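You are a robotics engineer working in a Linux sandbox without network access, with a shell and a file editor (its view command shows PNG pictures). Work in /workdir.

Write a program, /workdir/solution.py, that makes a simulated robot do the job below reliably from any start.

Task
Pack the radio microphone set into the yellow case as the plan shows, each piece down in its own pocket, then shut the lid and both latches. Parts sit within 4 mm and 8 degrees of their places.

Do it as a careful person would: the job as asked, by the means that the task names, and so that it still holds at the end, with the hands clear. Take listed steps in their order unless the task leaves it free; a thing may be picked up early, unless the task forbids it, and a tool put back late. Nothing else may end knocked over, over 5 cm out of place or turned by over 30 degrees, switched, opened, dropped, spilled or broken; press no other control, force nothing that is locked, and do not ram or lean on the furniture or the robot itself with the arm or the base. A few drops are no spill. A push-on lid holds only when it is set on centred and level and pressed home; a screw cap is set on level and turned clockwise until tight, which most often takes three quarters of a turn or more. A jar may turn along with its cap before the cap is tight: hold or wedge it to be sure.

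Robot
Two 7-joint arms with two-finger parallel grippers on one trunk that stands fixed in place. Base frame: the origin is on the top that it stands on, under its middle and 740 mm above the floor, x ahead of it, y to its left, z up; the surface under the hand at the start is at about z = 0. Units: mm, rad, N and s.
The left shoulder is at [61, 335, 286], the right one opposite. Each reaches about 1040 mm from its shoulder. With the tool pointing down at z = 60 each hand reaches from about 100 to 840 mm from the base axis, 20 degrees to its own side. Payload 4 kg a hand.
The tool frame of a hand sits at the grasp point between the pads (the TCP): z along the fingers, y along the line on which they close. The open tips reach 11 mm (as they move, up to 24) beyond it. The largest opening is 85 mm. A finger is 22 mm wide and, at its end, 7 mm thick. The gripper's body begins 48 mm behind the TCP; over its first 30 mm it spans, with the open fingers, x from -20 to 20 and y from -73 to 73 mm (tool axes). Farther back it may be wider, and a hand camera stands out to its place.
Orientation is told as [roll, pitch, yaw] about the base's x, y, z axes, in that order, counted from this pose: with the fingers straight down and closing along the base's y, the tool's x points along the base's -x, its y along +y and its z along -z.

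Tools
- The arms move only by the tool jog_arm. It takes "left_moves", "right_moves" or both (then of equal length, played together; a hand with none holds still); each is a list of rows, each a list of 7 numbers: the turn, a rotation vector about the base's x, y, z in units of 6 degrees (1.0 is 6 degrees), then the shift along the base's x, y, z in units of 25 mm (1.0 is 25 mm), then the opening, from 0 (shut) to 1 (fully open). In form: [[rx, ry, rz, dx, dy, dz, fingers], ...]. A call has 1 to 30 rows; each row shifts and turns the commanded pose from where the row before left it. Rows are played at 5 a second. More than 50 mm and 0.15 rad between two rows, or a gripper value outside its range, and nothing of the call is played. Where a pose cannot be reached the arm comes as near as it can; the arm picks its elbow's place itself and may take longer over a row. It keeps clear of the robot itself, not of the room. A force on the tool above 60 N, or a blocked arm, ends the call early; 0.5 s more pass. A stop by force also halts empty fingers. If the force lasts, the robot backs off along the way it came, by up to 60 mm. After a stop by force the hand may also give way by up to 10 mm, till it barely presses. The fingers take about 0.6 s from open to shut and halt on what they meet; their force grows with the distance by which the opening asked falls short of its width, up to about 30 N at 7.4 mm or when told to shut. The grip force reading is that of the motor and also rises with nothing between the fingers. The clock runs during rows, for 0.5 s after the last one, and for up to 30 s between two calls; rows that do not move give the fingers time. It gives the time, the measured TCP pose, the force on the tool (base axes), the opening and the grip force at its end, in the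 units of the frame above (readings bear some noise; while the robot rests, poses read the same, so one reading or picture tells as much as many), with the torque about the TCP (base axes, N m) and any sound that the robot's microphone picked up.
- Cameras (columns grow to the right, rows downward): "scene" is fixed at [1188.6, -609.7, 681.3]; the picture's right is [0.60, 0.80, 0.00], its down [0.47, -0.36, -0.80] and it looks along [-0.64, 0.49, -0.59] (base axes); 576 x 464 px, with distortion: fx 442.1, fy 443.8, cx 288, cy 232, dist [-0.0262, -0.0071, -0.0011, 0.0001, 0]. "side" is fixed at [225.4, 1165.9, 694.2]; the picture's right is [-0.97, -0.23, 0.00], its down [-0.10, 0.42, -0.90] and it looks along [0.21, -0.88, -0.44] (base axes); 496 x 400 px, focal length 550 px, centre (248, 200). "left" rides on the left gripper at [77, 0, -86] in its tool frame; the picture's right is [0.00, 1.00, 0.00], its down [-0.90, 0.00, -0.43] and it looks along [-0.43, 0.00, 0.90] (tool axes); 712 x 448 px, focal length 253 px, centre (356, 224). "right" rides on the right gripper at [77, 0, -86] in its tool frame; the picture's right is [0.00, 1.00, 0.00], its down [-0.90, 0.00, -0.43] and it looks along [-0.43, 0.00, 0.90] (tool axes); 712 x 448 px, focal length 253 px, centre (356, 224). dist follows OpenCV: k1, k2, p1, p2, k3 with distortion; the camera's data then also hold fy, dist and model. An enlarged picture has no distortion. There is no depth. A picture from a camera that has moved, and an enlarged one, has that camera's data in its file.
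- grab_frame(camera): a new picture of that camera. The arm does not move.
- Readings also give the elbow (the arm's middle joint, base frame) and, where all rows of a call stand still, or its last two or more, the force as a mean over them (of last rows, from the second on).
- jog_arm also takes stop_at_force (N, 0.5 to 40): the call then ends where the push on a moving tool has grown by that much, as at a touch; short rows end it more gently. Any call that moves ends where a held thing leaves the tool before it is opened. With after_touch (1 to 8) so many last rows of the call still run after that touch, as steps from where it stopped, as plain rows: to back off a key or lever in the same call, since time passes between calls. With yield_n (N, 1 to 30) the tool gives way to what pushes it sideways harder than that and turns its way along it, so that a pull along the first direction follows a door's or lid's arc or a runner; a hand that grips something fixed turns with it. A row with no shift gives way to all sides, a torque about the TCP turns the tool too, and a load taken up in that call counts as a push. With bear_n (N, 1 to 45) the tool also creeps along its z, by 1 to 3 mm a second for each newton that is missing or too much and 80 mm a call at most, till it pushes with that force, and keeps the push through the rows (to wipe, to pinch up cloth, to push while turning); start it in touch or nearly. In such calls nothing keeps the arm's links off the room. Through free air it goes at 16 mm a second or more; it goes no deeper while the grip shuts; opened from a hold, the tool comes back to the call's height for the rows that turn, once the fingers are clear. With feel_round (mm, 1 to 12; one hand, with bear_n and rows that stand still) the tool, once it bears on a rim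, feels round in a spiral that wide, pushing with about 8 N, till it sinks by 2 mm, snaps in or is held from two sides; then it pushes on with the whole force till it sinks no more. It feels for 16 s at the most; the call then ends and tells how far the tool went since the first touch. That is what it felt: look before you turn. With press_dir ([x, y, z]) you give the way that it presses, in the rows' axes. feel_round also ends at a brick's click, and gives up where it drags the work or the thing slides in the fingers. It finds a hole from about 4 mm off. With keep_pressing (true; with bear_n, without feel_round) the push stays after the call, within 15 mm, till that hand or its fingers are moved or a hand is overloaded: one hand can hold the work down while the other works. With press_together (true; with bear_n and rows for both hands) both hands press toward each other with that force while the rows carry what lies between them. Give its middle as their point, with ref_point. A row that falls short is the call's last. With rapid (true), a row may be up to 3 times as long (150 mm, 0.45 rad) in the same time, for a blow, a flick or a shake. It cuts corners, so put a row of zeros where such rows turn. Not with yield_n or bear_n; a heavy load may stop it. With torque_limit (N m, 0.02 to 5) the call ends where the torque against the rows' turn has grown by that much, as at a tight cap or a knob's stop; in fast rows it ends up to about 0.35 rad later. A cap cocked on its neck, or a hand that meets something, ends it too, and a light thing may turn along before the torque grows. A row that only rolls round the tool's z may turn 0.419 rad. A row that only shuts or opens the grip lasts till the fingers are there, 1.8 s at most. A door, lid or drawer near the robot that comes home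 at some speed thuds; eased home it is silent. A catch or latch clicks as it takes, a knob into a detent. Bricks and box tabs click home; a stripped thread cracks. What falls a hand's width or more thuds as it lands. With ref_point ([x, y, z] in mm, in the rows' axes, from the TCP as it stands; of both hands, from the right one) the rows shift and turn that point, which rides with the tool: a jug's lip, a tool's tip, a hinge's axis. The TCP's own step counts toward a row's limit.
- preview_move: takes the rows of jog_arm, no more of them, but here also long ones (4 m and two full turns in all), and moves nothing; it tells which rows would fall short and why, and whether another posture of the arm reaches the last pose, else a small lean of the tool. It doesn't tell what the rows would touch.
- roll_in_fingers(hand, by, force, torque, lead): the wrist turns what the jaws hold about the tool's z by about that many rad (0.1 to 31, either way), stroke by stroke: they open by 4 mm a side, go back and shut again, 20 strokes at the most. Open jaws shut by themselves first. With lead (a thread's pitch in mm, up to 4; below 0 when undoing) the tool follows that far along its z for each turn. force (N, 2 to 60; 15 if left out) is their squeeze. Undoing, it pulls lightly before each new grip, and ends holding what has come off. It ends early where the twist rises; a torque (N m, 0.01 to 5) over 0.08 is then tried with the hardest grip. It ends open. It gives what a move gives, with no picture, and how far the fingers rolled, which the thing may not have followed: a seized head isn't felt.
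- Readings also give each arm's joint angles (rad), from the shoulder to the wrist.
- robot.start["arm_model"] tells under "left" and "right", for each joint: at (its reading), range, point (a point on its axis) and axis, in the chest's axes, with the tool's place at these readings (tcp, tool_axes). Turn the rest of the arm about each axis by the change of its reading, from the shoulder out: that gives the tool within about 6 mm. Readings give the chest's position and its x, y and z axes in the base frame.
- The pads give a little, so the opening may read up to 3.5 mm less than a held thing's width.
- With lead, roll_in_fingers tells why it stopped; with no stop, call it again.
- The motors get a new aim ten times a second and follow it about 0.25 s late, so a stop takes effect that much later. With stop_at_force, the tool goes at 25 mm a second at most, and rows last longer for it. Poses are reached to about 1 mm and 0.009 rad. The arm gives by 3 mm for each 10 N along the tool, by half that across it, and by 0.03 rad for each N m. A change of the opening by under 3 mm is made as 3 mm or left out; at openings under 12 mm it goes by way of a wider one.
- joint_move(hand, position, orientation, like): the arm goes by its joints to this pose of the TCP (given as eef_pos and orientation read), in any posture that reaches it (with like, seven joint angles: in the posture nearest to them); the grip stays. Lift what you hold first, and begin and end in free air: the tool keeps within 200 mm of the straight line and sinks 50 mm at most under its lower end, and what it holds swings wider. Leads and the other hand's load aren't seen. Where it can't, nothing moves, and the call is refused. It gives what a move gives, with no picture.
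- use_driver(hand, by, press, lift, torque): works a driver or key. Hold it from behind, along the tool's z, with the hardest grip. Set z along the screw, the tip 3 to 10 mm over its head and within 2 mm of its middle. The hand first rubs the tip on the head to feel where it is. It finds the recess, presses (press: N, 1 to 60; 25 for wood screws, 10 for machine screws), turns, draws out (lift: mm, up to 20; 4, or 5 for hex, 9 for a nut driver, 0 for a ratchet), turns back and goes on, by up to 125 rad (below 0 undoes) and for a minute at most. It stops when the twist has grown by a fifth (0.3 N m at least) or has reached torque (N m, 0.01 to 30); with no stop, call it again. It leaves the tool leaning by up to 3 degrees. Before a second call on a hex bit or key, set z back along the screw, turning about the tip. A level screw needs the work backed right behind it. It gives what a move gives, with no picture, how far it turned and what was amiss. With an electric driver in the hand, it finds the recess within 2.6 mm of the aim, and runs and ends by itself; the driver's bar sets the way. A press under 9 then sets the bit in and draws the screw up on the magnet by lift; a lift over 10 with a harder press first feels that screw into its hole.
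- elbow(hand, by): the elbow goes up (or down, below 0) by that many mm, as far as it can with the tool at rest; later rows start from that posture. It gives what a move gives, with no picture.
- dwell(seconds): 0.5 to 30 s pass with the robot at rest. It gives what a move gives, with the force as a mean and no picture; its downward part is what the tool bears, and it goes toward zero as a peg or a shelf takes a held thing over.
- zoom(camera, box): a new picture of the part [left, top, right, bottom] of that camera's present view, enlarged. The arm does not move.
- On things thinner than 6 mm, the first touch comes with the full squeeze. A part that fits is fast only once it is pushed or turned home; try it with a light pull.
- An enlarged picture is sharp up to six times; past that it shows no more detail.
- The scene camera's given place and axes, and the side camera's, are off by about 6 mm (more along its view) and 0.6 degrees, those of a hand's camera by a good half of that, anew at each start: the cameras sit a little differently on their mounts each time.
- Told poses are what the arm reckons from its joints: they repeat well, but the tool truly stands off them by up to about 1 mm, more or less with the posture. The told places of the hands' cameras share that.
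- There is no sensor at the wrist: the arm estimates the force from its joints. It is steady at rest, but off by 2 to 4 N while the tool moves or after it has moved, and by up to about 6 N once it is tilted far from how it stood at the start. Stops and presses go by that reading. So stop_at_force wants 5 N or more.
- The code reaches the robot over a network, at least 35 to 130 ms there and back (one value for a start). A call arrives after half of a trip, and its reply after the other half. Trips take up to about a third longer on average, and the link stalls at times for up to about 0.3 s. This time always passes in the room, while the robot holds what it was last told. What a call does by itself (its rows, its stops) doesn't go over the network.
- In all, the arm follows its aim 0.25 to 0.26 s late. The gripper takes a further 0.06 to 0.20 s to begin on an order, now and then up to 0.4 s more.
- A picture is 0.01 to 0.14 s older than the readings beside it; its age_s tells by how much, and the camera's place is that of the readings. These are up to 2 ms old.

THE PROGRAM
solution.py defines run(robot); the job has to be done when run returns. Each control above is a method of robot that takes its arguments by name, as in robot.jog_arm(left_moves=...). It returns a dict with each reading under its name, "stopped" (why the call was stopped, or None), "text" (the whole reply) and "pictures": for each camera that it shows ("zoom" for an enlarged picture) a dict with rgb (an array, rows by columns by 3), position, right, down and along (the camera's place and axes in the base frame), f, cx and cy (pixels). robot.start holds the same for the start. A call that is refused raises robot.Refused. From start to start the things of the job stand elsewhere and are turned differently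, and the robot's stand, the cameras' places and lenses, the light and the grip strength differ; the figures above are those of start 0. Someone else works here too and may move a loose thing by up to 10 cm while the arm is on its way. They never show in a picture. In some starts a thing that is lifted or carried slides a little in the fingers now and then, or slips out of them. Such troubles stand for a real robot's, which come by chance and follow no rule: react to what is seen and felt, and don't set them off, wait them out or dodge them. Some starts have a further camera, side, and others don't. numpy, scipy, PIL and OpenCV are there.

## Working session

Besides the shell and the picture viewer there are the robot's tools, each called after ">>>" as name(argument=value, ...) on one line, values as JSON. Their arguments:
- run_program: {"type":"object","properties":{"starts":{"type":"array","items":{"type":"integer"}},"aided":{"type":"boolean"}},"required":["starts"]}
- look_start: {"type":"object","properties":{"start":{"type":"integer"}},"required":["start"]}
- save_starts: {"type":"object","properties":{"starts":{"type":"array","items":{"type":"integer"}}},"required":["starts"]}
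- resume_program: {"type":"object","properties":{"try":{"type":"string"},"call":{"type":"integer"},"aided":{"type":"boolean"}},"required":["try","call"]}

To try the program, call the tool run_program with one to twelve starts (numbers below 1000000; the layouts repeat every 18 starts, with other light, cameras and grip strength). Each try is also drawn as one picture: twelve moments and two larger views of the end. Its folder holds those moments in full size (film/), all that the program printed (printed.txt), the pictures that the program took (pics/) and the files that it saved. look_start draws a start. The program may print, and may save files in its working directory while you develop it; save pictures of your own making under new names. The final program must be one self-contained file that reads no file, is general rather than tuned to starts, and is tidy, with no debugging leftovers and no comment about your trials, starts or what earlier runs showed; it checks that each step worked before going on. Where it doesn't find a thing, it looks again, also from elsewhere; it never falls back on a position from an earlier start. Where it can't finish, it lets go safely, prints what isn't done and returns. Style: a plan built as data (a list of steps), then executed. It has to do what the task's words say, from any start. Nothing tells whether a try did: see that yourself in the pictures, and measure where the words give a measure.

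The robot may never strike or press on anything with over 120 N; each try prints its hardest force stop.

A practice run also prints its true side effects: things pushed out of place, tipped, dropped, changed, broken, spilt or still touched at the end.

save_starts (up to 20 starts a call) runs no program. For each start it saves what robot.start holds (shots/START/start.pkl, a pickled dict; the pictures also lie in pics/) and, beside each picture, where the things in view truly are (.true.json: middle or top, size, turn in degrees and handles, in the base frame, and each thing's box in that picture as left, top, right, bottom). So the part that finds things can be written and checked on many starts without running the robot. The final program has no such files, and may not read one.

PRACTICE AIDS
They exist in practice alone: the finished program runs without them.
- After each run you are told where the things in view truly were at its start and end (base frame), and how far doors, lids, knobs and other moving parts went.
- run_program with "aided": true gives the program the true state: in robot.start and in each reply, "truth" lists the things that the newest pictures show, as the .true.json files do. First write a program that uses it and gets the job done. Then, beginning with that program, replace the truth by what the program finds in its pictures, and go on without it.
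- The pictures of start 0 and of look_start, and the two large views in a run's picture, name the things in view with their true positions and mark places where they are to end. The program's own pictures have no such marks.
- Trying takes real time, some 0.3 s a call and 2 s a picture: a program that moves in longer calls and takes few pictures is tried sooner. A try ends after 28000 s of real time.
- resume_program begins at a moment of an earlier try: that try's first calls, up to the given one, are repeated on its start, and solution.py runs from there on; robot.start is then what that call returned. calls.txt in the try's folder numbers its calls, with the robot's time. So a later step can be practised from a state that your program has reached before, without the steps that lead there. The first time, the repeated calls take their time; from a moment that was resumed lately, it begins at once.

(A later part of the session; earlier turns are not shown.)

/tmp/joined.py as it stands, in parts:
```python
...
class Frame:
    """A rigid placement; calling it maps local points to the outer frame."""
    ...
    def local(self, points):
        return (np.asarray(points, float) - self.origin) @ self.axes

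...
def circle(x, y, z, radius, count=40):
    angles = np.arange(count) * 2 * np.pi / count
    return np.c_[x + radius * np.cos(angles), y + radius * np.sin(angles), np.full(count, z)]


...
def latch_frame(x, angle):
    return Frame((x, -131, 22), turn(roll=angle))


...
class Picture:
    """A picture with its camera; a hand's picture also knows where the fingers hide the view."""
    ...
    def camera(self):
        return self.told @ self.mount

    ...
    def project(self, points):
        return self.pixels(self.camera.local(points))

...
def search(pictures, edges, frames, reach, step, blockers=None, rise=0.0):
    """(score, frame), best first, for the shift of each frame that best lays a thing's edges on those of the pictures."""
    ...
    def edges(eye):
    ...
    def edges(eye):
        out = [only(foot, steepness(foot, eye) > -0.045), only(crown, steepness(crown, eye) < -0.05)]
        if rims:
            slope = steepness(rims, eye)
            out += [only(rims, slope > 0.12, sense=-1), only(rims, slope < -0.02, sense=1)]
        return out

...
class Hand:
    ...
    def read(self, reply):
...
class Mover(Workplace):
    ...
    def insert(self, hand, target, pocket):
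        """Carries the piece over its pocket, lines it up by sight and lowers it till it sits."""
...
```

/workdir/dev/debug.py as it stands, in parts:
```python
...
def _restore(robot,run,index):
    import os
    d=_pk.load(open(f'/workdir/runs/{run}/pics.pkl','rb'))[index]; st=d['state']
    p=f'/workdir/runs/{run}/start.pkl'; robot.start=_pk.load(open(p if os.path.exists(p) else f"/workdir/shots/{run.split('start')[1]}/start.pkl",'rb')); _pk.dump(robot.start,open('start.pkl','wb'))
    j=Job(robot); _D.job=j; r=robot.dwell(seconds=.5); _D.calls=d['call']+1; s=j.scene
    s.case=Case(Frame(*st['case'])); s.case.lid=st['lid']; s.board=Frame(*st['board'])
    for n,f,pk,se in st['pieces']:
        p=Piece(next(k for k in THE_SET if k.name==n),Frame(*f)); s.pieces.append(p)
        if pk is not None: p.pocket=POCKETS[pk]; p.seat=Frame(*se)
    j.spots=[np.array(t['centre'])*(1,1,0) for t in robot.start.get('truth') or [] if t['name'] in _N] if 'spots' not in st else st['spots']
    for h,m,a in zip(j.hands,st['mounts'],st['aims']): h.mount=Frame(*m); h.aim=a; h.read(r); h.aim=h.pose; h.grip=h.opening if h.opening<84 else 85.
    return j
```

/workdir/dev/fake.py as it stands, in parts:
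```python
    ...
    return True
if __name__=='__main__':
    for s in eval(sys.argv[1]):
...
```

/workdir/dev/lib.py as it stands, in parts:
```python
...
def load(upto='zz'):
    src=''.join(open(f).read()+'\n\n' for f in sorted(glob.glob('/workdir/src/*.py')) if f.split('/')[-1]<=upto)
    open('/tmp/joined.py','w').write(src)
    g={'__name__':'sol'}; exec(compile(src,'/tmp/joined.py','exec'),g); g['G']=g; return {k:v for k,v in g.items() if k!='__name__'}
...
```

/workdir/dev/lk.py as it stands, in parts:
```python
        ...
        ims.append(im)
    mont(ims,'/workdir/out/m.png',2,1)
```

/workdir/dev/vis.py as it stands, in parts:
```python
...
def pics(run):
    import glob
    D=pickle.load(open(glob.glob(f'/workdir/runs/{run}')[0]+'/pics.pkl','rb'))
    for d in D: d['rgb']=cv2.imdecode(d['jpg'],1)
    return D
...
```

```bash
cd /workdir; for s in 152 150 149 154; do echo "=== $s"; awk '/check_pockets/{f=1} f' runs/036_start$s/log.txt | cut -c1-170 | grep -v "visit\|travel" | head -70; done
```

```text
=== 152
[520 859s] check_pockets  
[530 887s] feel   short 1.4 [ 0.4 -1.2  0.6] F [0.4 0.  0. ] 
[532 890s] fingers   64 -> 69.9 19.0 
[535 899s] feel   short 17.5 [-5.  -5.6 15.8] F [-1.2 -2.9  0.5] 
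[536 901s]   HEARD thud
[539 904s] swing_lid SETBACK the lid did not go all the way
[546 918s] recover  
[551 928s] feel   short 0.5 [ 0.1 -0.1 -0.5] F [0.4 0.1 0.4] 
[557 934s] swing_lid SETBACK the fingers missed the lid's tab
[563 943s] recover  
[568 953s] feel   short 0.3 [ 0.3 -0.   0.1] F [ 0.8 -0.7  1.1] 
[574 959s] swing_lid SETBACK the fingers missed the lid's tab
[580 967s] recover  
[585 977s] feel   short 0.3 [ 0.3 -0.  -0.1] F [ 0.1 -0.8 -0.3] 
[591 984s] swing_lid SETBACK the fingers missed the lid's tab
[597 992s] recover  
[597 992s] END cpu 99 pics 72
=== 150
[523 819s] check_pockets  
[528 830s] feel   short 1.3 [-0.6  1.   0.6] F [ 0.6 -0.2  1. ] 
[530 832s] fingers   64 -> 70.0 19.1 
[533 843s] feel   short 7.8 [-2.7 -4.1  6.1] F [-0.6 -4.   3.3] 
[537 848s] swing_lid  
[542 856s] see_shut_case 1.00 case [404.1 -82.4] 134.22 
[547 867s] see_shut_case 1.00 case [404.5 -81.7] 134.15 
[551 872s] latch_angle #75 -100.0 0.79 68 
[558 882s] feel   short 0.1 [ 0.  -0.1  0. ] F [-1.3 -0.4  1.3] 
[560 885s] fingers   30 -> 35.7 18.5 
[565 892s] raise_latch  
[569 897s] latch_angle #76 -100.0 0.74 3 
[582 924s] feel   short 0.5 [-0.  -0.1  0.5] F [-1.7 -0.6  0.6] 
[583 926s] feel   short 7.9 [-0.4 -0.2  7.9] F [-0.7  0.9  2.9] 
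[584 928s] bear   BEAR [ 423.9 -159.8  130.9] F [-8.  -2.5 28.1]  
[592 940s]   HEARD click
[592 940s] push_home latch True F [ 8.5  7.2 -0.2] rise 2.1 y -168.6 
[595 943s]   STOP jog_arm stopped in row 2 (right hand): the held thing left the tool; the commanded pose is now the measured one
[603 956s] press_latch  
[607 959s] latch_angle #77 -100.0 0.70 -3 
[607 959s] shut_latch  
[611 963s] see_shut_case 1.00 case [403.8 -83.2] 134.23 
[615 967s] latch_angle #79 100.0 0.59 71 
[622 977s] feel   short 0.7 [-0.   0.1 -0.7] F [0.2 0.5 0.8] 
[624 979s] fingers   30 -> 35.7 19.7 
[629 987s] raise_latch  
[633 991s] latch_angle #80 100.0 0.74 4 
[647 1021s] feel   short 0.8 [-0.2 -0.2  0.7] F [-1.6 -0.4  0. ] 
[648 1023s] feel   short 7.8 [ 0.3 -0.2  7.8] F [-1.  -0.5  2. ] 
[649 1024s] bear   BEAR [325.5 -59.6 132. ] F [-8.6 -6.3 36. ]  
[655 1031s]   HEARD click
[655 1031s] push_home latch True F [9.  7.2 1.6] rise 2.3 y -171.6 
[666 1045s] press_latch  
[670 1048s] latch_angle #81 100.0 0.76 3 
[670 1048s] shut_latch  
[674 1052s] see_shut_case 0.89 case [403.2 -82.4] 134.21 
[678 1055s] latch_angle #83 -100.0 0.74 0 
[678 1055s] shut_latch  
[686 1072s] see_shut_case 1.00 case [404.2 -85.1] 134.23 
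[691 1082s] latch_angle #85 100.0 0.65 16 
[704 1107s] feel   short 0.8 [ 0.1  0.7 -0.1] F [-1.  -0.4  0. ] 
[705 1108s] feel   short 9.1 [-1.   1.4  9. ] F [-1.1  0.9  4.3] 
[706 1110s] bear   BEAR [326.6 -61.7 130.9] F [-5.9 -5.5 34.3]  
[721 1127s]   STOP jog_arm stopped in row 2 (right hand): the held thing left the tool; the commanded pose is now the measured one
[727 1133s] push_home latch False F [ 9.3 13.7  0.5] rise 0.9 y -145.4 
[738 1148s] press_latch SETBACK the latch did not click
[744 1156s] recover  
[748 1162s] see_shut_case 1.00 case [390.7 -99.4] 137.90 
[752 1166s] latch_angle #87 100.0 0.67 -1 
[765 1191s] feel   short 0.7 [0.2 0.6 0.3] F [-1.2 -0.7  0.5] 
[766 1192s] feel   short 7.8 [-0.1 -0.4  7.8] F [-1.4  0.   2.8] 
[767 1194s] bear   BEAR [310.8 -81.5 132.3] F [-6.9 -6.7 35.9]  
[783 1210s] push_home latch False F [28.5 36.7  0.8] rise 0.9 y -171.6 
[794 1225s] press_latch SETBACK the latch did not click
[800 1233s] recover  
[804 1238s] see_shut_case 1.00 case [391.8 -97.4] 137.95 
[808 1243s] latch_angle #89 100.0 0.68 -3 
[823 1277s] feel   short 1.1 [ 0.1  0.5 -1. ] F [-1.5 -1.   0.3] 
[824 1279s] feel   short 7.7 [0.  0.7 7.7] F [-1.5  0.7  2. ] 
[825 1281s] bear   BEAR [313.4 -79.7 129.2] F [-4.7 -4.2 30.1]  
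[842 1306s] push_home latch False F [26.8 38.6  0.6] rise -0.7 y -163.2 
[845 1310s]   STOP jog_arm stopped in row 2 (right hand): the held thing left the tool; the commanded pose is now the measured one
[853 1322s] press_latch SETBACK the latch did not click
[859 1330s] recover  
[864 1339s] see_shut_case 0.97 case [ 386.9 -102.9] 138.75 
[868 1345s] latch_angle #91 100.0 0.68 0 
[882 1373s] feel   short 0.1 [ 0.1 -0.   0. ] F [-1.5 -0.5  0.4] 
[883 1375s] feel   short 7.7 [-0.3  0.3  7.7] F [0.2 1.2 1.9] 
[884 1378s] bear   BEAR [307.1 -85.3 132.6] F [-9.4 -2.6 33.3]  
[901 1402s] push_home latch False F [27.  39.   0.1] rise 0.0 y -165.2 
=== 149
[488 728s] check_pockets  
[493 737s] feel   short 0.5 [0.3 0.1 0.4] F [-1.   0.   3.6] 
[495 740s] fingers   64 -> 70.1 17.2 
[498 751s] feel   short 8.8 [-2.4 -3.6  7.7] F [-4.1 -4.   4.7] 
[502 755s] swing_lid  
[506 760s] see_shut_case SETBACK the case does not look shut
[510 768s] recover  
[514 775s] see_shut_case 1.00 case [ 429.8 -135.6] 134.99 
[519 787s] see_shut_case 0.96 case [ 429.6 -135.2] 134.89 
[523 792s] latch_angle #78 -100.0 0.68 68 
[530 800s] feel   short 0.9 [ 0.1  0.9 -0.3] F [-0.4 -1.1  3.1] 
[532 803s] fingers   30 -> 35.5 17.3 
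[537 810s] raise_latch  
[541 816s] latch_angle #79 -100.0 0.75 5 
[555 846s] feel   short 0.7 [ 0.2 -0.6  0.3] F [1.8 0.7 0.2] 
[556 848s] feel   short 8.1 [ 0.6 -0.2  8.1] F [-3.8 -0.1  3. ] 
[557 850s] bear   BEAR [ 451.3 -212.8  132.1] F [-9.6 -4.4 36. ]  
[564 861s]   HEARD click
[564 861s] push_home latch True F [9.8 8.8 1.3] rise 2.5 y -173.3 
[567 864s]   STOP jog_arm stopped in row 3 (right hand): the held thing left the tool; the commanded pose is now the measured one
[575 877s] press_latch  
[579 880s] latch_angle #80 -100.0 0.77 1 
[579 880s] shut_latch  
[584 890s] see_shut_case 0.89 case [ 430.  -135.8] 134.91 
[589 903s] latch_angle #82 100.0 0.71 67 
[596 913s] feel   short 0.8 [ 0.7  0.3 -0.3] F [-1.6 -1.2  0.7] 
[598 915s] fingers   30 -> 36.0 17.4 
[603 922s] raise_latch  
[607 929s] latch_angle #83 100.0 0.77 3 
[621 959s] feel   short 0.9 [ 0.8  0.1 -0.1] F [ 0.9  0.5 -0.5] 
[622 961s] feel   short 8.8 [0.  0.4 8.8] F [-4.9 -1.8  7.4] 
[623 962s] bear   BEAR [ 351.4 -113.7  132.2] F [-8.4 -3.6 36.4]  
[631 970s]   HEARD click
[631 970s] push_home latch True F [13.4 13.7 -0.2] rise 1.6 y -173.2 
[642 985s] press_latch  
[646 989s] latch_angle #84 100.0 0.71 1 
[646 989s] shut_latch  
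[651 1000s] see_shut_case 1.00 case [ 429.8 -136.3] 134.99 
[656 1008s] latch_angle #86 -100.0 0.75 1 
[656 1008s] shut_latch  
[663 1021s] see_shut_case SETBACK the case does not look shut
[666 1028s] recover  
[670 1035s] see_shut_case 1.00 case [ 429.8 -135.3] 134.96 
[674 1039s] latch_angle #89 100.0 0.69 -2 
[674 1039s] shut_latch  
[678 1048s] END cpu 61 pics 90
=== 154
[461 706s] check_pockets  
[466 715s] feel   short 0.7 [-0.4  0.5 -0.1] F [1.5 0.  0.7] 
[468 717s] fingers   64 -> 69.8 32.3 
[471 728s] feel   short 9.2 [-6.  -2.4  6.6] F [ 1.  -1.6  0.4] 
[475 732s] swing_lid  
[479 736s] see_shut_case 1.00 case [ 395.1 -101.4] 134.79 
[483 743s] see_shut_case 1.00 case [ 396. -100.] 134.67 
[488 753s] latch_angle #71 -100.0 0.59 71 
[495 762s] feel   short 0.9 [ 0.3 -0.3 -0.8] F [ 1.6  0.1 -0.6] 
[497 765s] fingers   30 -> 35.5 24.7 
[502 772s] raise_latch  
[506 775s] latch_angle #72 -100.0 0.59 7 
[520 804s] feel   short 0.5 [0.  0.3 0.4] F [0.1 0.9 1.1] 
[521 806s] feel   short 8.5 [-0.1  0.5  8.5] F [ 0.5 -1.2  2.6] 
[522 807s] bear   BEAR [ 416.7 -177.5  132.7] F [-6.1 -4.6 35.2]  
[532 817s]   HEARD click
[532 817s] push_home latch True F [15.3 15.1  0.8] rise 2.6 y -172.0 
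[535 820s]   STOP jog_arm stopped in row 2 (right hand): the held thing left the tool; the commanded pose is now the measured one
[544 834s] press_latch  
[548 838s] latch_angle #73 -100.0 0.73 2 
[548 838s] shut_latch  
[556 853s] see_shut_case 1.00 case [ 395.  -100.3] 134.81 
[560 858s] latch_angle #75 100.0 0.63 24 
[574 887s] feel   short 0.7 [0.4 0.3 0.6] F [-0.9  1.1  2. ] 
[575 888s] feel   short 8.6 [0.3 0.4 8.6] F [0.5 0.5 2.3] 
[576 891s] bear   BEAR [316.8 -77.7 132.5] F [-4.3 -7.5 35.5]  
[597 914s] push_home latch False F [18.8 23.7  0.7] rise 1.0 y -138.5 
[600 918s]   STOP jog_arm stopped in row 3 (right hand): the held thing left the tool; the commanded pose is now the measured one
[608 929s] press_latch SETBACK the latch did not click
[614 937s] recover  
[618 943s] see_shut_case 1.00 case [ 393.1 -104.2] 135.67 
[622 950s] latch_angle #77 100.0 0.60 71 
[629 959s] feel   short 1.1 [1.  0.4 0.2] F [ 2.9 -1.9  0.9] 
[631 962s] fingers   30 -> 35.9 24.4 
[636 969s] raise_latch  
[640 975s] latch_angle #78 100.0 0.79 4 
[655 1008s] feel   short 0.5 [ 0.2 -0.1  0.4] F [-0.1 -0.6  1.9] 
[656 1010s] feel   short 8.6 [0.3 0.2 8.6] F [ 1.7 -1.2 -0.5] 
[657 1012s] bear   BEAR [315.1 -83.2 132.9] F [-2.2 -6.7 36.6]  
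[665 1020s]   HEARD click
[665 1020s] push_home latch True F [ 9.4 15.4  4.4] rise 2.8 y -170.1 
[668 1023s]   STOP jog_arm stopped in row 2 (right hand): the held thing left the tool; the commanded pose is now the measured one
[676 1034s] press_latch  
[680 1037s] latch_angle #79 100.0 0.72 -1 
[680 1037s] shut_latch  
[684 1044s] see_shut_case 0.99 case [ 392.4 -102.3] 135.67 
[688 1051s] latch_angle #81 -100.0 0.76 1 
[688 1051s] shut_latch  
[692 1056s] see_shut_case 0.99 case [ 393.1 -105.5] 135.84 
[696 1061s] latch_angle #83 100.0 0.67 0 
[696 1061s] shut_latch  
[701 1074s] END cpu 57 pics 84
```

```bash
cd /workdir; cat dev/lib.py | head -60; cat dev/l4.py | head -60; cat src/f_outlines.py | sed -n 90,176p
```

```text
import glob,sys,pickle,json
def load(upto='zz'):
    src=''.join(open(f).read()+'\n\n' for f in sorted(glob.glob('/workdir/src/*.py')) if f.split('/')[-1]<=upto)
    open('/tmp/joined.py','w').write(src)
    g={'__name__':'sol'}; exec(compile(src,'/tmp/joined.py','exec'),g); g['G']=g; return {k:v for k,v in g.items() if k!='__name__'}
NAMES={'radio receiver':'RECEIVER','mains adapter':'ADAPTER','lapel tin':'TIN','red belt pack':'RED_PACK','blue belt pack':'BLUE_PACK','spare cell':'CELL','windshield':'WINDSHIELD','red vocal microphone':'RED_MIC','blue vocal microphone':'BLUE_MIC'}
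def truth(s):
    T={}
    for f in glob.glob(f'/workdir/shots/{s%18}/pics/*.true.json'):
        for t in json.load(open(f))['things']: T[(t['name'],tuple(t['centre']))]=t
    return list(T.values())
import sys; sys.path.insert(0,'/workdir/dev')
from fake import *
def why(tr,solids):
    hand,piece,grasp=tr[:3]; before,after=Space(hand.arm,solids+piece.solids()),Space(hand.arm,solids); lift=HOVER*tr.rise
    goal=shifted(taking(piece,grasp),lift)
    w=before.route(hand.joints,hand.aim,goal,hand_spheres(tr.opening))
    if w is None:
        fr=sum(before.free(p,hand_spheres(tr.opening)) for e in before.windings(hand.joints,hand.aim,goal) for p in before.ways(hand.aim,e,False,150))
        return f'no way in (free {fr}, posture {hand.arm.posture(goal) is not None})'
    hover=w.poses[-1]; q=after.trace(w.joints,[hover,shifted(hover,-lift),hover])
    if q is None: return 'no descent '+str(w.joints.round(1))
    put=putting(tr.target,grasp.frame,grasp.width); goal=over(put,piece.kind,tr.target); sp=load_spheres(piece,grasp.frame.inverse(),grasp.width)
    c=after.route(q,hover,goal,sp,loaded=True)
    if c is None:
        fr=sum(after.free(p,sp) for e in after.windings(q,hover,goal) for p in after.ways(hover,e,True,150))
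        return f'no carry (free {fr}) {q.round(1)}'
    return 'ok'
for s,kind in ((3,ADAPTER),(8,BLUE_PACK)):
    j=job_for(s); c=j.scene.case; p=next(p for p in j.scene.pieces if p.kind is kind); j.scene.pieces=[p]
    for lid in (76,66):
        c.lid=np.radians(lid)
        for h in j.hands:
            solids=j.scene.solids(p)+j.other(h).parked
            T=sorted(transfers(h,solids,p,j.places(p)),key=lambda t:t[0]); print(s,lid,h.side,len(T)); seen=Counter()
            for cost,t in T:
                seen[t.grasp.frame]+=1
                if seen[t.grasp.frame]<=2: print('   ',round(cost,1),np.degrees(taking(p,t.grasp)[4:]).round(),t.grasp.width,t.target.frame.origin.round(),why(t,solids))
            if s==3 and h.side=='left':
                sp=Space(h.arm,solids)
                for g in grasps(p,False):
                    take=taking(p,g)
                    if g.width==70 and abs(np.degrees(take[5])-9)<2 and take[4]<0:
                        rise=unit(h.arm.wrist(take)-take[:3])/np.cos(take[4])
                        print('    ',np.degrees(take[4:]).round(),[ (sp.gaps(np.array([shifted(take,r*d) for d in (0,20,40,75)]),hand_spheres(85)).round(),sp.arm_gaps(np.array([shifted(take,r*d) for d in (0,75)]))[0].round()) for r in (UP,rise)],len(placings(sp,p.kind,g.frame,70,j.places(p))),Solids(p.solids()).clearance(Frame.of_tool(take)(hand_spheres(85)[:,:3])[None],hand_spheres(85)[:,3]))

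def pocket_rims(pocket):
    """The upper edge of a pocket, in the case frame."""
    kind, frame = pocket.kinds[0], Frame.flat(pocket.x, pocket.y, pocket.yaw, FOAM_TOP)
    if kind.form == "round":
        return [loop_edge(frame(circle(0, 0, 0, kind.size[0] / 2 + 1.5, 32)), "light", 0)]
    if kind.form == "box":
        return [loop_edge(frame(oblong(0, 0, 0, kind.size[0] + 3, kind.size[1] + 3)), "light", 0, 4.0, 2.5)]
    rims = [loop_edge(frame(oblong(x, 0, 0, length, width)), "light", 0, 5.0, 2.5) for x, length, width in ((-27, 152, 33), (76, 54, 51))]
    return [only(rim, np.abs(frame.local(rim.points)[:, 0] - 49) > 1) for rim in rims]


def joined(edges):
    return Edge(*(np.concatenate([edge[i] for edge in edges]) for i in range(3)), edges[0].channel, edges[0].sense)


def steepness(edge, eye):
    """Above 0 where the inner face of a wall that hangs from an edge shows."""
    inward = np.cross(edge.along, UP)
    inward *= -np.sign((inward * edge.outward).sum(1, keepdims=True))
    return ((eye - edge.points) * inward).sum(1) / np.maximum(eye[2] - edge.points[:, 2], 1)


def open_case_edges(empty):
    """A function that lists the edges of the open case's tray with these pockets empty."""
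    rims = joined([rim for pocket in empty for rim in pocket_rims(pocket)]) if empty else None
    foot = loop_edge(oblong(0, 0, FOAM_TOP, 314.6, 234.8), "yellow", -1, 5.0, 6)
    crown = loop_edge(oblong(0, 0, RIM - 1, 317, 236.5), "yellow", -1, 5.0, 6)

    def edges(eye):
        out = [only(foot, steepness(foot, eye) > -0.045), only(crown, steepness(crown, eye) < -0.05)]
        if rims:
            slope = steepness(rims, eye)
            out += [only(rims, slope > 0.12, sense=-1), only(rims, slope < -0.02, sense=1)]
        return out

    return edges


def shut_case_edges(eye):
    """The outline of the shut case, but for where its latches, ledge, tab and hinges stand out."""
    outline = silhouette(bevelled(np.array([165, 125, 55.0]), 3.0) + 55 * UP, eye, "yellow", 1, 6.0)
    fittings = Solids([block("", Frame(), (-130, -134, 0), (130, -126, 82)), block("", Frame(), (-42, -158, 80), (42, -120, 98)),
                       block("", Frame(), (-135, 126, 45), (135, 136, 78))])
    x, y, z = outline.points.T
    return [only(outline, ~fittings.hide(eye, eye + 3 * (outline.points - eye)) & ((y > -115) | (np.abs(x) > 135) | (z > 100)))]


def latch_edges(eye):
    """The outer end of a latch's finger tab and the inner end of its hook, in its own frame."""
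    tab = silhouette(bevelled(np.array([15, 8, 2.2]), 0.8) + (0, -20.5, 57), eye, "light", 0, 2.0)
    hook = silhouette(bevelled(np.array([18, 8, 2.2]), 0.8) + (0, -3.5, 59.5), eye, "light", 0, 2.0)
    return [only(tab, tab.points[:, 1] < -15), only(hook, hook.points[:, 1] > -9)]


def case_marks():
    """The open case: a yellow rim on tray and lid, and none inside them or round the tray."""
    def ring(length, width, z):
        return loop_edge(oblong(0, 0, z, length, width), None, 0, 30.0).points

    lid = lid_frame(LID_OPEN)
    crest = lid([(x, -250, z) for x in np.linspace(-150, 150, 7) for z in (6, 40)])
    return [(["yellow"], ring(323, 243, RIM), 1.0), (["yellow"], crest.round(), 0.3),
            (["yellow"], ring(275, 195, RIM), -0.7), (["yellow"], ring(375, 295, 0), -0.3)]


def patch(pocket):
    """Points on the plan's drawing of a piece, clear of its print."""
    length, width = (120, 26) if pocket.kinds[0].form == "mic" else np.multiply(pocket.kinds[0].size[:2], 0.85)
    points = [(x * length / 2 - 22 * (pocket.kinds[0].form == "mic"), y * 0.8 * width / 2, 0) for x in (-0.7, 0, 0.7) for y in (-1, 1)]
    return on_sheet(Frame.flat(pocket.x, pocket.y, pocket.yaw)(points))


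def board_marks():
    """The plan: coloured patches on a dark ground."""
    def patches(tint):
        return np.concatenate([patch(pocket) for pocket in POCKETS if pocket.kinds[0].tint in tint]).round()

    ground = on_sheet([(x, y, 0) for x in np.linspace(-135, 135, 7) for y in (-57, 0, 44)]).round()
    return [(["red", "blue"], patches(("red", "blue")), 0.5), (["orange"], patches(("orange",)), 0.3),
            (["green"], patches(("green",)), 0.2), (list(HUES), ground, -0.5)]


def sheet_edges(_):
    """The plan's yellow frame and coloured bars."""
    return [loop_edge(on_sheet(oblong(0, 0, 0, 314, 234)), "yellow", -1, 10.0, 10),
            *(loop_edge(on_sheet(circle(pocket.x, pocket.y, 0, 21.5, 16)), "orange", 1) for pocket in POCKETS if WINDSHIELD in pocket.kinds)]
```

```bash
cd /workdir; cat src/e_pictures.py; sed -n 60,169p src/b_things.py
```

```text
# ---------------------------------------------------------------- pictures and edge fitting

HUES = {"red": (1, 13), "orange": (27, 9), "gold": (42, 12), "yellow": (57, 15), "green": (130, 32), "blue": (219, 20)}
STRONG_EDGE = {"light": 0.22, "tint": 0.3}      # the step across an edge that counts in full


class Picture:
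    """A picture with its camera; a hand's picture also knows where the fingers hide the view."""

    def __init__(self, shot, mount=None, tool=None, opening=None):
        self.rgb = shot["rgb"]
        self.told = Frame(shot["position"], np.c_[shot["right"], shot["down"], shot["along"]])
        self.mount, self.tool, self.opening = mount or Frame(), tool, opening
        self.focal = np.float32([shot["f"], shot.get("fy") or shot["f"]])
        self.centre = np.float32([shot["cx"] - 0.5, shot["cy"] - 0.5])
        self.distortion = shot.get("dist")
        self.size = np.array(self.rgb.shape[1::-1])
        self.cache = {}

    @property
    def camera(self):
        return self.told @ self.mount

    def pixels(self, seen):
        """Pixel positions of points in the camera's frame."""
        flat = np.clip(seen[..., :2] / np.maximum(seen[..., 2:], 1e-3), -20, 20)
        if self.distortion is not None:
            square = np.minimum((flat ** 2).sum(-1, keepdims=True), 2)
            flat = flat * (1 + self.distortion[0] * square + self.distortion[1] * square ** 2)
        return flat * self.focal + self.centre

    def project(self, points):
        return self.pixels(self.camera.local(points))

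    def on_level(self, pixels, height):
        """Where the rays through pixels meet a level plane."""
        camera = self.camera
        rays = np.c_[(np.atleast_2d(pixels) - self.centre) / self.focal, np.ones(len(np.atleast_2d(pixels)))] @ camera.axes.T
        return camera.origin + rays * (height - camera.origin[2]) / np.minimum(rays[:, 2:], -1e-3)

    def scale(self, point):
        """Pixels for each millimetre at a point."""
        return self.focal[0] / max(self.camera.local(point)[2], 20)

    def open_view(self):
        """1 where the picture shows the room, 0 at its border and where the hand is in the way."""
        if "open" not in self.cache:
            mask = np.zeros(self.rgb.shape[:2], np.uint8)
            mask[2:-2, 2:-2] = 1
            if self.tool is not None:
                spheres = hand_spheres(self.opening)
                seen = self.camera.local(self.tool(spheres[:, :3]))
                ring = np.array([(np.cos(a), np.sin(a), 0) for a in np.arange(10) * np.pi / 5])
                for centre, radius in zip(seen, spheres[:, 3] + 2.2):
                    if centre[2] > radius + 5:
                        edge = centre + radius * ring @ rod("", (0, 0, 0), centre, 1).frame.axes.T
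                        cv2.fillConvexPoly(mask, np.round(self.pixels(edge)).astype(np.int32), 0)
            self.cache["open"] = mask.astype(np.float32)
        return self.cache["open"]

    def colours(self):
        """The picture from 0 to 1, with the cast of the light taken out."""
        if "colours" not in self.cache:
            rgb = cv2.GaussianBlur(self.rgb.astype(np.float32) / 255, (0, 0), 0.7)
            some = rgb[::4, ::4].reshape(-1, 3)
            some = some[(some.max(1) > 0.18) & (some.max(1) < 0.97)]
            cast = np.ones(3, np.float32)
            for greyness in (0.6, 0.78):
                grey = some[(some / cast).min(1) > greyness * (some / cast).max(1)]
                if len(grey) > 300:
                    cast = np.median(grey / grey.mean(1, keepdims=True), axis=0)
            self.cache["colours"] = rgb / cast
        return self.cache["colours"]

    def channel(self, name):
        """The log of the brightness ("light"), or how strongly each pixel has one of HUES (0 to 1)."""
        if name not in self.cache:
            rgb = self.colours()
            if name == "light":
                self.cache[name] = np.log(rgb.mean(2) + 0.05)
            else:
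                if "hsv" not in self.cache:
                    self.cache["hsv"] = cv2.split(cv2.cvtColor(rgb, cv2.COLOR_RGB2HSV))
                hue, saturation, value = self.cache["hsv"]
                middle, spread = HUES[name]
                vivid = np.clip((saturation * value / (value + 0.04) - 0.12) / 0.45, 0, 1)
                self.cache[name] = vivid * np.exp(-0.5 * (((hue - middle + 180) % 360 - 180) / spread) ** 4)
        return self.cache[name]

    def slopes(self, name, blur):
        """A channel's gradient, scaled so that a strong edge gives 1 at any blur."""
        key = (name, round(blur, 1))
        if key not in self.cache:
            smooth = cv2.GaussianBlur(self.channel(name), (0, 0), blur)
            gain = np.float32(2.5 * np.hypot(blur, 1.1) / STRONG_EDGE.get(name, STRONG_EDGE["tint"]))
            self.cache[key] = np.dstack(np.gradient(smooth)[::-1]) * gain
        return self.cache[key]


def sample(image, pixels):
    """An image's values at pixel positions of any shape; 0 outside."""
    flat = pixels.reshape(-1, 2).astype(np.float32)
    padded = np.resize(flat, (len(flat) // 256 + 1, 256, 2))
    values = cv2.remap(image, padded, None, cv2.INTER_LINEAR).reshape(-1, *image.shape[2:])
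    return values[:len(flat)].reshape(*pixels.shape[:-1], *image.shape[2:])


# Points on an edge of a thing, the edge's direction, a direction to its outer side, the channel that shows it,
# and whether that channel is higher inside (1), lower inside (-1) or either (0).
Edge = namedtuple("Edge", "points along outward channel sense")
# A thing in a picture: edges(eye) lists its edges as seen from a point in its frame, and place(change) is its
# frame in the camera's after a change of the fitted values.
Sight = namedtuple("Sight", "picture edges place blockers")
Fit = namedtuple("Fit", "change support count")


def traced(picture, edges, frame, blockers):
    """Those points of edges that are in view, with their pixels and outward normals; frame is in the camera's."""
    for edge in edges:
        seen = frame(edge.points)
        pixels = picture.pixels(seen)
        normals = unit(picture.pixels(frame(edge.points + edge.along)) - pixels)[:, ::-1] * (1, -1)
        normals *= np.sign(((picture.pixels(frame(edge.points + edge.outward)) - pixels) * normals).sum(1, keepdims=True))
        shown = (seen[:, 2] > 15) & (sample(picture.open_view(), pixels) > 0.99)
        if blockers is not None and shown.any():
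            shown[shown] = ~blockers.hide(picture.camera.origin, picture.camera(seen[shown]))
        if shown.any():
            yield edge, edge.points[shown], pixels[shown], normals[shown]


def response(picture, edge, pixels, normals, blur):
    """How well the picture shows an edge at these pixels."""
    fall = -(sample(picture.slopes(edge.channel, blur), pixels) * normals).sum(-1)
    return fall * edge.sense if edge.sense else np.abs(fall)


def lattice(*axes):
    return np.array(list(itertools.product(*axes)), float)


def shift_scores(picture, edges, frame, shifts, step, blockers=None):
    """How well a thing's edges lie on the picture's after each of some shifts that are a step apart."""
    camera = picture.camera
    blur = np.clip(0.5 * step * picture.scale(frame.origin), 1, 8).round()
    total, count = np.zeros(len(shifts)), 0
    local = camera.inverse() @ frame
    for edge, points, _, normals in traced(picture, edges(frame.local(camera.origin)), local, blockers):
        pixels = picture.pixels(np.float32(local(points)) + np.float32(shifts @ camera.axes)[:, None])
        total += np.tanh(np.maximum(response(picture, edge, pixels, np.float32(normals), blur), 0)).sum(1)
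        count += len(points)
    return total / (count + 8)


def search(pictures, edges, frames, reach, step, blockers=None, rise=0.0):
    """(score, frame), best first, for the shift of each frame that best lays a thing's edges on those of the pictures."""
    level = np.arange(-reach, reach + 1e-6, step)
    shifts, found = lattice(level, level, np.arange(-rise, rise + 1e-6, step)), []
    for frame in frames:
        scores = np.mean([shift_scores(picture, edges, frame, shifts, step, blockers) for picture in pictures], axis=0)
        found.append((scores.max(), frame.shifted(shifts[np.argmax(scores)])))
    return sorted(found, key=lambda pair: -pair[0])


def locate(pictures, marks, around, reach, swing=np.pi, step=8.0):
    """(score, frame) of the level placement around a frame at which the pictures best show (hues, points, weight) marks."""
    margin = int(max(np.linalg.norm(points[:, :2], axis=1).max() for _, points, _ in marks) / step) + 1
    count = int(reach / step)
    axis = step * np.arange(-count - margin, count + margin + 1)
    x, y = np.meshgrid(axis + around.origin[0], axis + around.origin[1], indexing="ij")
    yaws = around.yaw + np.arange(-swing, swing, 0.05)
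    side = 2 * count + 1
    scores = np.zeros((len(yaws), side, side), np.float32)
    for hues, points, weight in marks:
        layers = [np.dstack([cv2.GaussianBlur(sum(map(p.channel, hues)), (0, 0), 1), np.ones_like(p.open_view())]) * p.open_view()[..., None]
                  for p in pictures]
        for height in np.unique(points[:, 2]):
            level = np.dstack([x, y, np.full_like(x, height)])
            total = sum(sample(layer, picture.project(level)) for picture, layer in zip(pictures, layers))
            plan = total[..., 0] / np.maximum(total[..., 1], 1) * weight / len(points)
            for score, yaw in zip(scores, yaws):
                for i, j, _ in np.round(points[points[:, 2] == height] @ turn(yaw=yaw).T / step).astype(int) + margin:
                    score += plan[i:i + side, j:j + side]
    k, i, j = np.unravel_index(np.argmax(scores), scores.shape)
    return scores[k, i, j], Frame.flat(x[i + margin, 0], y[0, j + margin], yaws[k])


def edge_offsets(picture, edge, pixels, normals, reach):
    """How far along its normal each point finds its edge, and how clearly."""
    steps = np.arange(-reach - 1.5, reach + 1.51, 0.5)
    line = pixels[:, None] + steps[:, None] * normals[:, None]
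    sideways = 1.5 * normals[:, None, ::-1] * (1, -1)
    strength = sum(response(picture, edge, line + side * sideways, normals[:, None], 0.7) for side in (-1, 0, 1)) / 3
    peaks = (strength >= np.roll(strength, 1, 1)) & (strength > np.roll(strength, -1, 1)) & (np.abs(steps) <= reach)
    merit = np.where(peaks, np.sqrt(np.maximum(strength, 0)) * np.exp(-0.5 * (steps / reach) ** 2), 0)
    best, rows = np.argmax(merit, axis=1), np.arange(len(pixels))
    clear = np.where(merit[rows, best] > 0, np.clip(strength[rows, best], 0, 1), 0)
    colours = sum(sample(picture.colours(), line + side * sideways) for side in (-1, 0, 1))
    strength = np.linalg.norm(np.gradient(colours, axis=1), axis=2)
    best = np.clip(np.argmax(strength * (np.abs(steps - steps[best, None]) <= 2), axis=1), 1, len(steps) - 2)
    before, peak, after = (strength[rows, best + i] for i in (-1, 0, 1))
    between_steps = np.clip(0.5 * (after - before) / np.maximum(2 * peak - before - after, 1e-6), -1, 1)
    return steps[best] + 0.5 * between_steps, clear


def fit(sights, spread, reaches=(3.0, 2.0, 1.2, 1.0)):
    """The change, with the given prior spread, that lays edges on their pictures; reaches are in mm."""
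    spread = np.array(spread, float)
    change, support, count = np.zeros(len(spread)), 0.0, 0
    for reach in reaches:
        slopes, offsets, weights, tolerances = [], [], [], []
        for picture, edges, place, blockers in sights:
            frame = place(change)
            nudged = [place(change + 1e-3 * step) for step in np.diag(spread)]
            for edge, points, pixels, normals in traced(picture, edges(frame.inverse().origin), frame, blockers):
                scale = picture.focal[0] / np.median(frame(points)[:, 2])
                width = max(reach * scale, 2.5)
                offset, clear = edge_offsets(picture, edge, pixels, normals, width)
                slopes.append(np.array([((picture.pixels(other(points)) - pixels) * normals).sum(1) * 1e3 for other in nudged]).T)
                offsets.append(offset)
                weights.append(np.where(clear > 0.2, clear, 0))
                tolerances.append(np.full(len(points), max(0.3 * width, 0.9)))
        if not slopes:
            return Fit(change, 0.0, 0)
        slopes, offsets, weights, tolerances = map(np.concatenate, (slopes, offsets, weights, tolerances))
        trust = min(1.0, 40 * len(sights) / len(offsets))
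        step = np.zeros(len(spread))
        for _ in range(6):
            left = (offsets - slopes @ step) / tolerances
            weighted = slopes * (trust * weights / tolerances ** 2 / (1 + left ** 2) ** 1.5)[:, None]
            step = np.linalg.solve(weighted.T @ slopes + np.eye(len(spread)), weighted.T @ offsets - change / spread)
        change = change + step * spread
        count = len(offsets)
        support = np.mean((weights > 0) & (np.abs(offsets - slopes @ step) < 2 * tolerances))
    return Fit(change, support, count)


def nudge(change):
    """A small motion from three shifts and a rotation vector."""
    return Frame(change[:3], spin(change[3:]))


def refine(picture, edges, frame, spread, blockers=None, **options):
    """A thing's frame fitted to one picture, and the fit; spread is about its own axes (shifts, then turns)."""
    local = picture.camera.inverse() @ frame
    found = fit([Sight(picture, edges, lambda change: local @ nudge(change), blockers)], np.maximum(spread, 1e-6), **options)
    return frame @ nudge(found.change), found
    return [(Frame((0, 0, tall / 2), turn(*np.radians([roll, pitch]))), turns) for tall, roll, pitch, turns in ways]


class Piece:
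    def __init__(self, kind, frame):
        self.kind, self.frame = kind, frame
        self.pocket = self.seat = None
        self.touches = 0    # how often the fingers met something on their way to it; each asks for more room

    @property
    def turns(self):
        """The quarter turns that stand it up; 3 if it lies on other things."""
        lean, height = np.arccos(np.clip(self.frame.axes[2, 2], -1, 1)), self.frame.origin[2]
        return next((turns for frame, turns in rests(self.kind)
                     if abs(np.arccos(frame.axes[2, 2]) - lean) < 0.1 and abs(frame.origin[2] - height) < 4), 3)

    def solids(self):
        name, half = self.kind.name, np.array(self.kind.size) / 2
        if self.kind.form == "mic":
            return [rod(name, *self.frame([(x0, 0, 0), (x1, 0, 0)]), radius)
                    for x0, x1, radius in ((-101, 49, MIC_RADIUS), (49, 61, 24), (61, 101, 20))]
        return [block(name, self.frame, -half, half, self.kind.form == "round")]

    def skin(self):
        """Small spheres spread over the piece, in its own frame."""
        spheres = []
        for solid in Piece(self.kind, Frame()).solids():
            grid = np.array(list(itertools.product(*(np.linspace(-1, 1, int(half // 12) + 2) for half in solid.half))))
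            if solid.round:
                grid[:, :2] /= np.maximum(np.linalg.norm(grid[:, :2], axis=1, keepdims=True), 1)
            spheres.append(np.c_[solid.frame(grid * (solid.half - 3)), np.full(len(grid), 3.0)])
        return np.concatenate(spheres)

    def gap(self, other):
        return Solids(other.solids()).clearance(self.frame(self.skin()[:, :3])[None], 3.0)[0]


def lid_frame(angle):
    return Frame((0, 125, RIM), turn(roll=-angle))


def latch_frame(x, angle):
    return Frame((x, -131, 22), turn(roll=angle))


class Case:
    def __init__(self, frame):
        self.frame = frame
        self.lid = LID_OPEN
        self.latches = dict.fromkeys(LATCHES.values(), LATCH_OPEN)
        self.clicked = set()    # the latches that were heard to take

    def holds(self, points):
        """Which points lie over the tray."""
        return (np.abs(self.frame.local(points)[..., :2]) < (165, 125)).all(-1)

    def solids(self):
        base, lid = self.frame, self.frame @ lid_frame(self.lid)
        out = [block("foam", base, (-165, -125, 0), (165, 125, FOAM_TOP - 2)),
               block("lid", lid, (-168, -253, 33), (168, 0, LID_DEPTH + 4)),
               block("lid", lid, (-125, -257, 0), (125, -250, 16)),
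               block("tab", lid, (-35, -278, 22), (35, -250, 30))]
        for x0, y0, x1, y1 in ((-165, -125, 165, -118), (-165, 118, 165, 125), (-165, -125, -158, 125), (158, -125, 165, 125)):
            out.append(block("wall", base, (x0, y0, 0), (x1, y1, RIM)))
            out.append(block("lid", lid, (x0, y0 - 125, 0), (x1, y1 - 125, LID_DEPTH)))
        for x, angle in self.latches.items():
            out.append(block("latch", base @ latch_frame(x, angle), (-18, -25, 0), (18, 3, 60)))
            out.append(block("ribs", base, (x - 28, -137, 0), (x + 28, -125, RIM)))
        return out


def sheet_frame(board):
    """The plan's sheet: origin in the middle of its lower edge, y up its face."""
    return board @ Frame((0, -96.5, 0), turn(roll=SHEET_LEAN))


def on_sheet(points):
    """Where the plan draws points of the case, in the board's frame."""
    return sheet_frame(Frame())(np.asarray(points, float) * (1.09, 0.92, 0) + (0, 150, 0))


def board_solids(board):
    return [block("plan", sheet_frame(board), (-213, 0, -12), (213, 303, 3)),
            block("plan", board, (-213, -20, 0), (213, 100, 130)),
            block("plan", board, (-213, 30, 0), (213, 70, 240))]


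TABLE = block("table", Frame(), (-2000, -2000, -100), (2000, 2000, 0))
MAST = [rod("mast", (-10, 0, 0), (-10, 0, 120), 50),
        block("mast", Frame(), (-112, -27, 98), (82, 27, 122)),
        rod("mast", (0, 0, 120), (-170, 0, 900), 24)]


class Scene:
    """What is known of the things on the table."""

    def __init__(self):
        self.case = self.board = None
        self.pieces = []

    def solids(self, without=None):
        out = [TABLE, *MAST]
        out += self.case.solids() if self.case else []
        out += board_solids(self.board) if self.board else []
        for piece in self.pieces:
            if piece.pocket:
                piece.frame = self.case.frame @ piece.seat
            if piece is not without:
                out += piece.solids()
        return out
```

```bash
cd /workdir/dev; cat > la1.py <<'E'
import sys; sys.path.insert(0,'/workdir/dev')
from lib import *
globals().update(load())
import pickle
def pic(d):
    s=dict(d); s['rgb']=cv2.imdecode(d['jpg'],1)
    return Picture(s,Frame(*d['mount']),Frame(d['tcp'],d['R']),d['opening'])
def draw(img,p,edges,frame,col):
    for e in edges(frame.local(p.camera.origin)):
        for q in p.project(frame(e.points)): cv2.circle(img,tuple(np.round(q).astype(int)),1,col,-1)
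if __name__=='__main__':
    out=[]
    for run,i,x,angs in (('036_start150',85,100,(16,0)),('036_start154',75,100,(24,70)),('036_start154',77,100,(70,)),('036_start150',81,100,(3,))):
        d=pickle.load(open(f'/workdir/runs/{run}/pics.pkl','rb'))[i]; p=pic(d); c=Frame(*d['state']['case']); img=p.rgb.copy()
        for a,col in zip(angs,((255,0,0),(0,255,0))): draw(img,p,latch_edges,c@latch_frame(x,np.radians(a)),col)
        print(run,i,d['cam'],c.local(p.camera.origin).round())
        out.append(img)
    m=np.vstack([np.hstack(out[:2]),np.hstack(out[2:])]); cv2.imwrite('/workdir/out/m.png',m[...,::-1])
E
python la1.py
```

```text
036_start150 85 left [ 127. -265.  294.]
036_start154 75 left [  73. -185.  314.]
036_start154 77 right [  83. -185.  306.]
036_start150 81 right [  89. -171.  317.]
```

View /workdir/out/m.png

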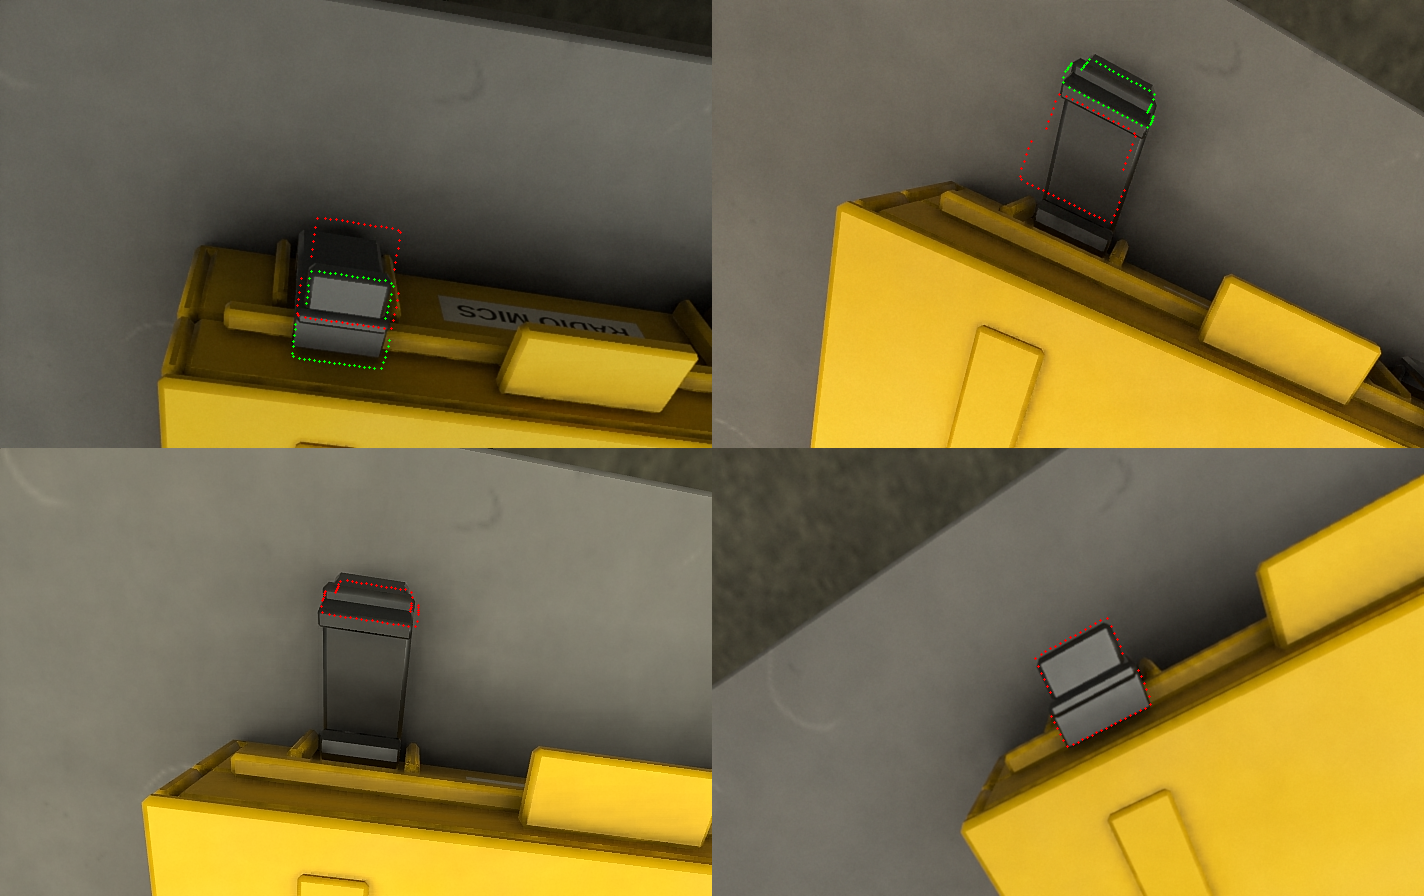

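```bash
cd /workdir/dev; ls ../runs | wc -l; cat > la2.py <<'E'
import glob,pickle,re,os
out=[]; cases=[]
for f in sorted(glob.glob('/workdir/runs/0[23]*/pics.pkl')):
    lf=f.replace('pics.pkl','log.txt')
    if not os.path.exists(lf): continue
    log=open(lf).read()
    m=re.findall(r'latch_angle #(\d+) (-?[\d.]+) ([\d.-]+) (-?\d+)',log)
    if not m: continue
    try: P=pickle.load(open(f,'rb'))
    except Exception as e: print(f,e); continue
    st={-100.:'open',100.:'open'}; lastx=None; n=0
    for ln in log.splitlines():
        k=re.search(r'latch_angle #(\d+) (-?[\d.]+) ([\d.-]+) (-?\d+)',ln)
        if k:
            i,x=int(k[1]),float(k[2]); lastx=x
            if i<len(P) and P[i].get('state'): out.append((f.split('/')[-2],i,x,st[x],float(k[3]),int(k[4]),P[i])); n+=1
        elif re.search(r'\] raise_latch\s*$',ln): st[lastx]='raised'
        elif 'push_home latch True' in ln: st[lastx]='shut'
    for i,d in enumerate(P):
        if d['tag']=='see_shut_case': cases.append((f.split('/')[-2],i,d))
pickle.dump(out,open('/workdir/out/latches.pkl','wb')); pickle.dump(cases,open('/workdir/out/shutcases.pkl','wb'))
import collections
print(len(out),len(cases))
for s in('open','raised','shut'): print(s,sorted(collections.Counter(o[5] for o in out if o[3]==s).items()))
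print(sorted(set(o[0][:3] for o in out)))
E
python la2.py
```

```text
113
213 141
open [(24, 1), (60, 1), (62, 1), (67, 5), (68, 16), (69, 8), (70, 7), (71, 7), (72, 4), (73, 3)]
raised [(2, 3), (3, 14), (4, 16), (5, 9), (6, 3), (7, 4), (11, 1), (12, 1), (19, 1)]
shut [(-3, 6), (-2, 16), (-1, 10), (0, 21), (1, 38), (2, 12), (3, 3), (4, 1), (16, 1)]
['024', '025', '027', '029', '031', '036']
```

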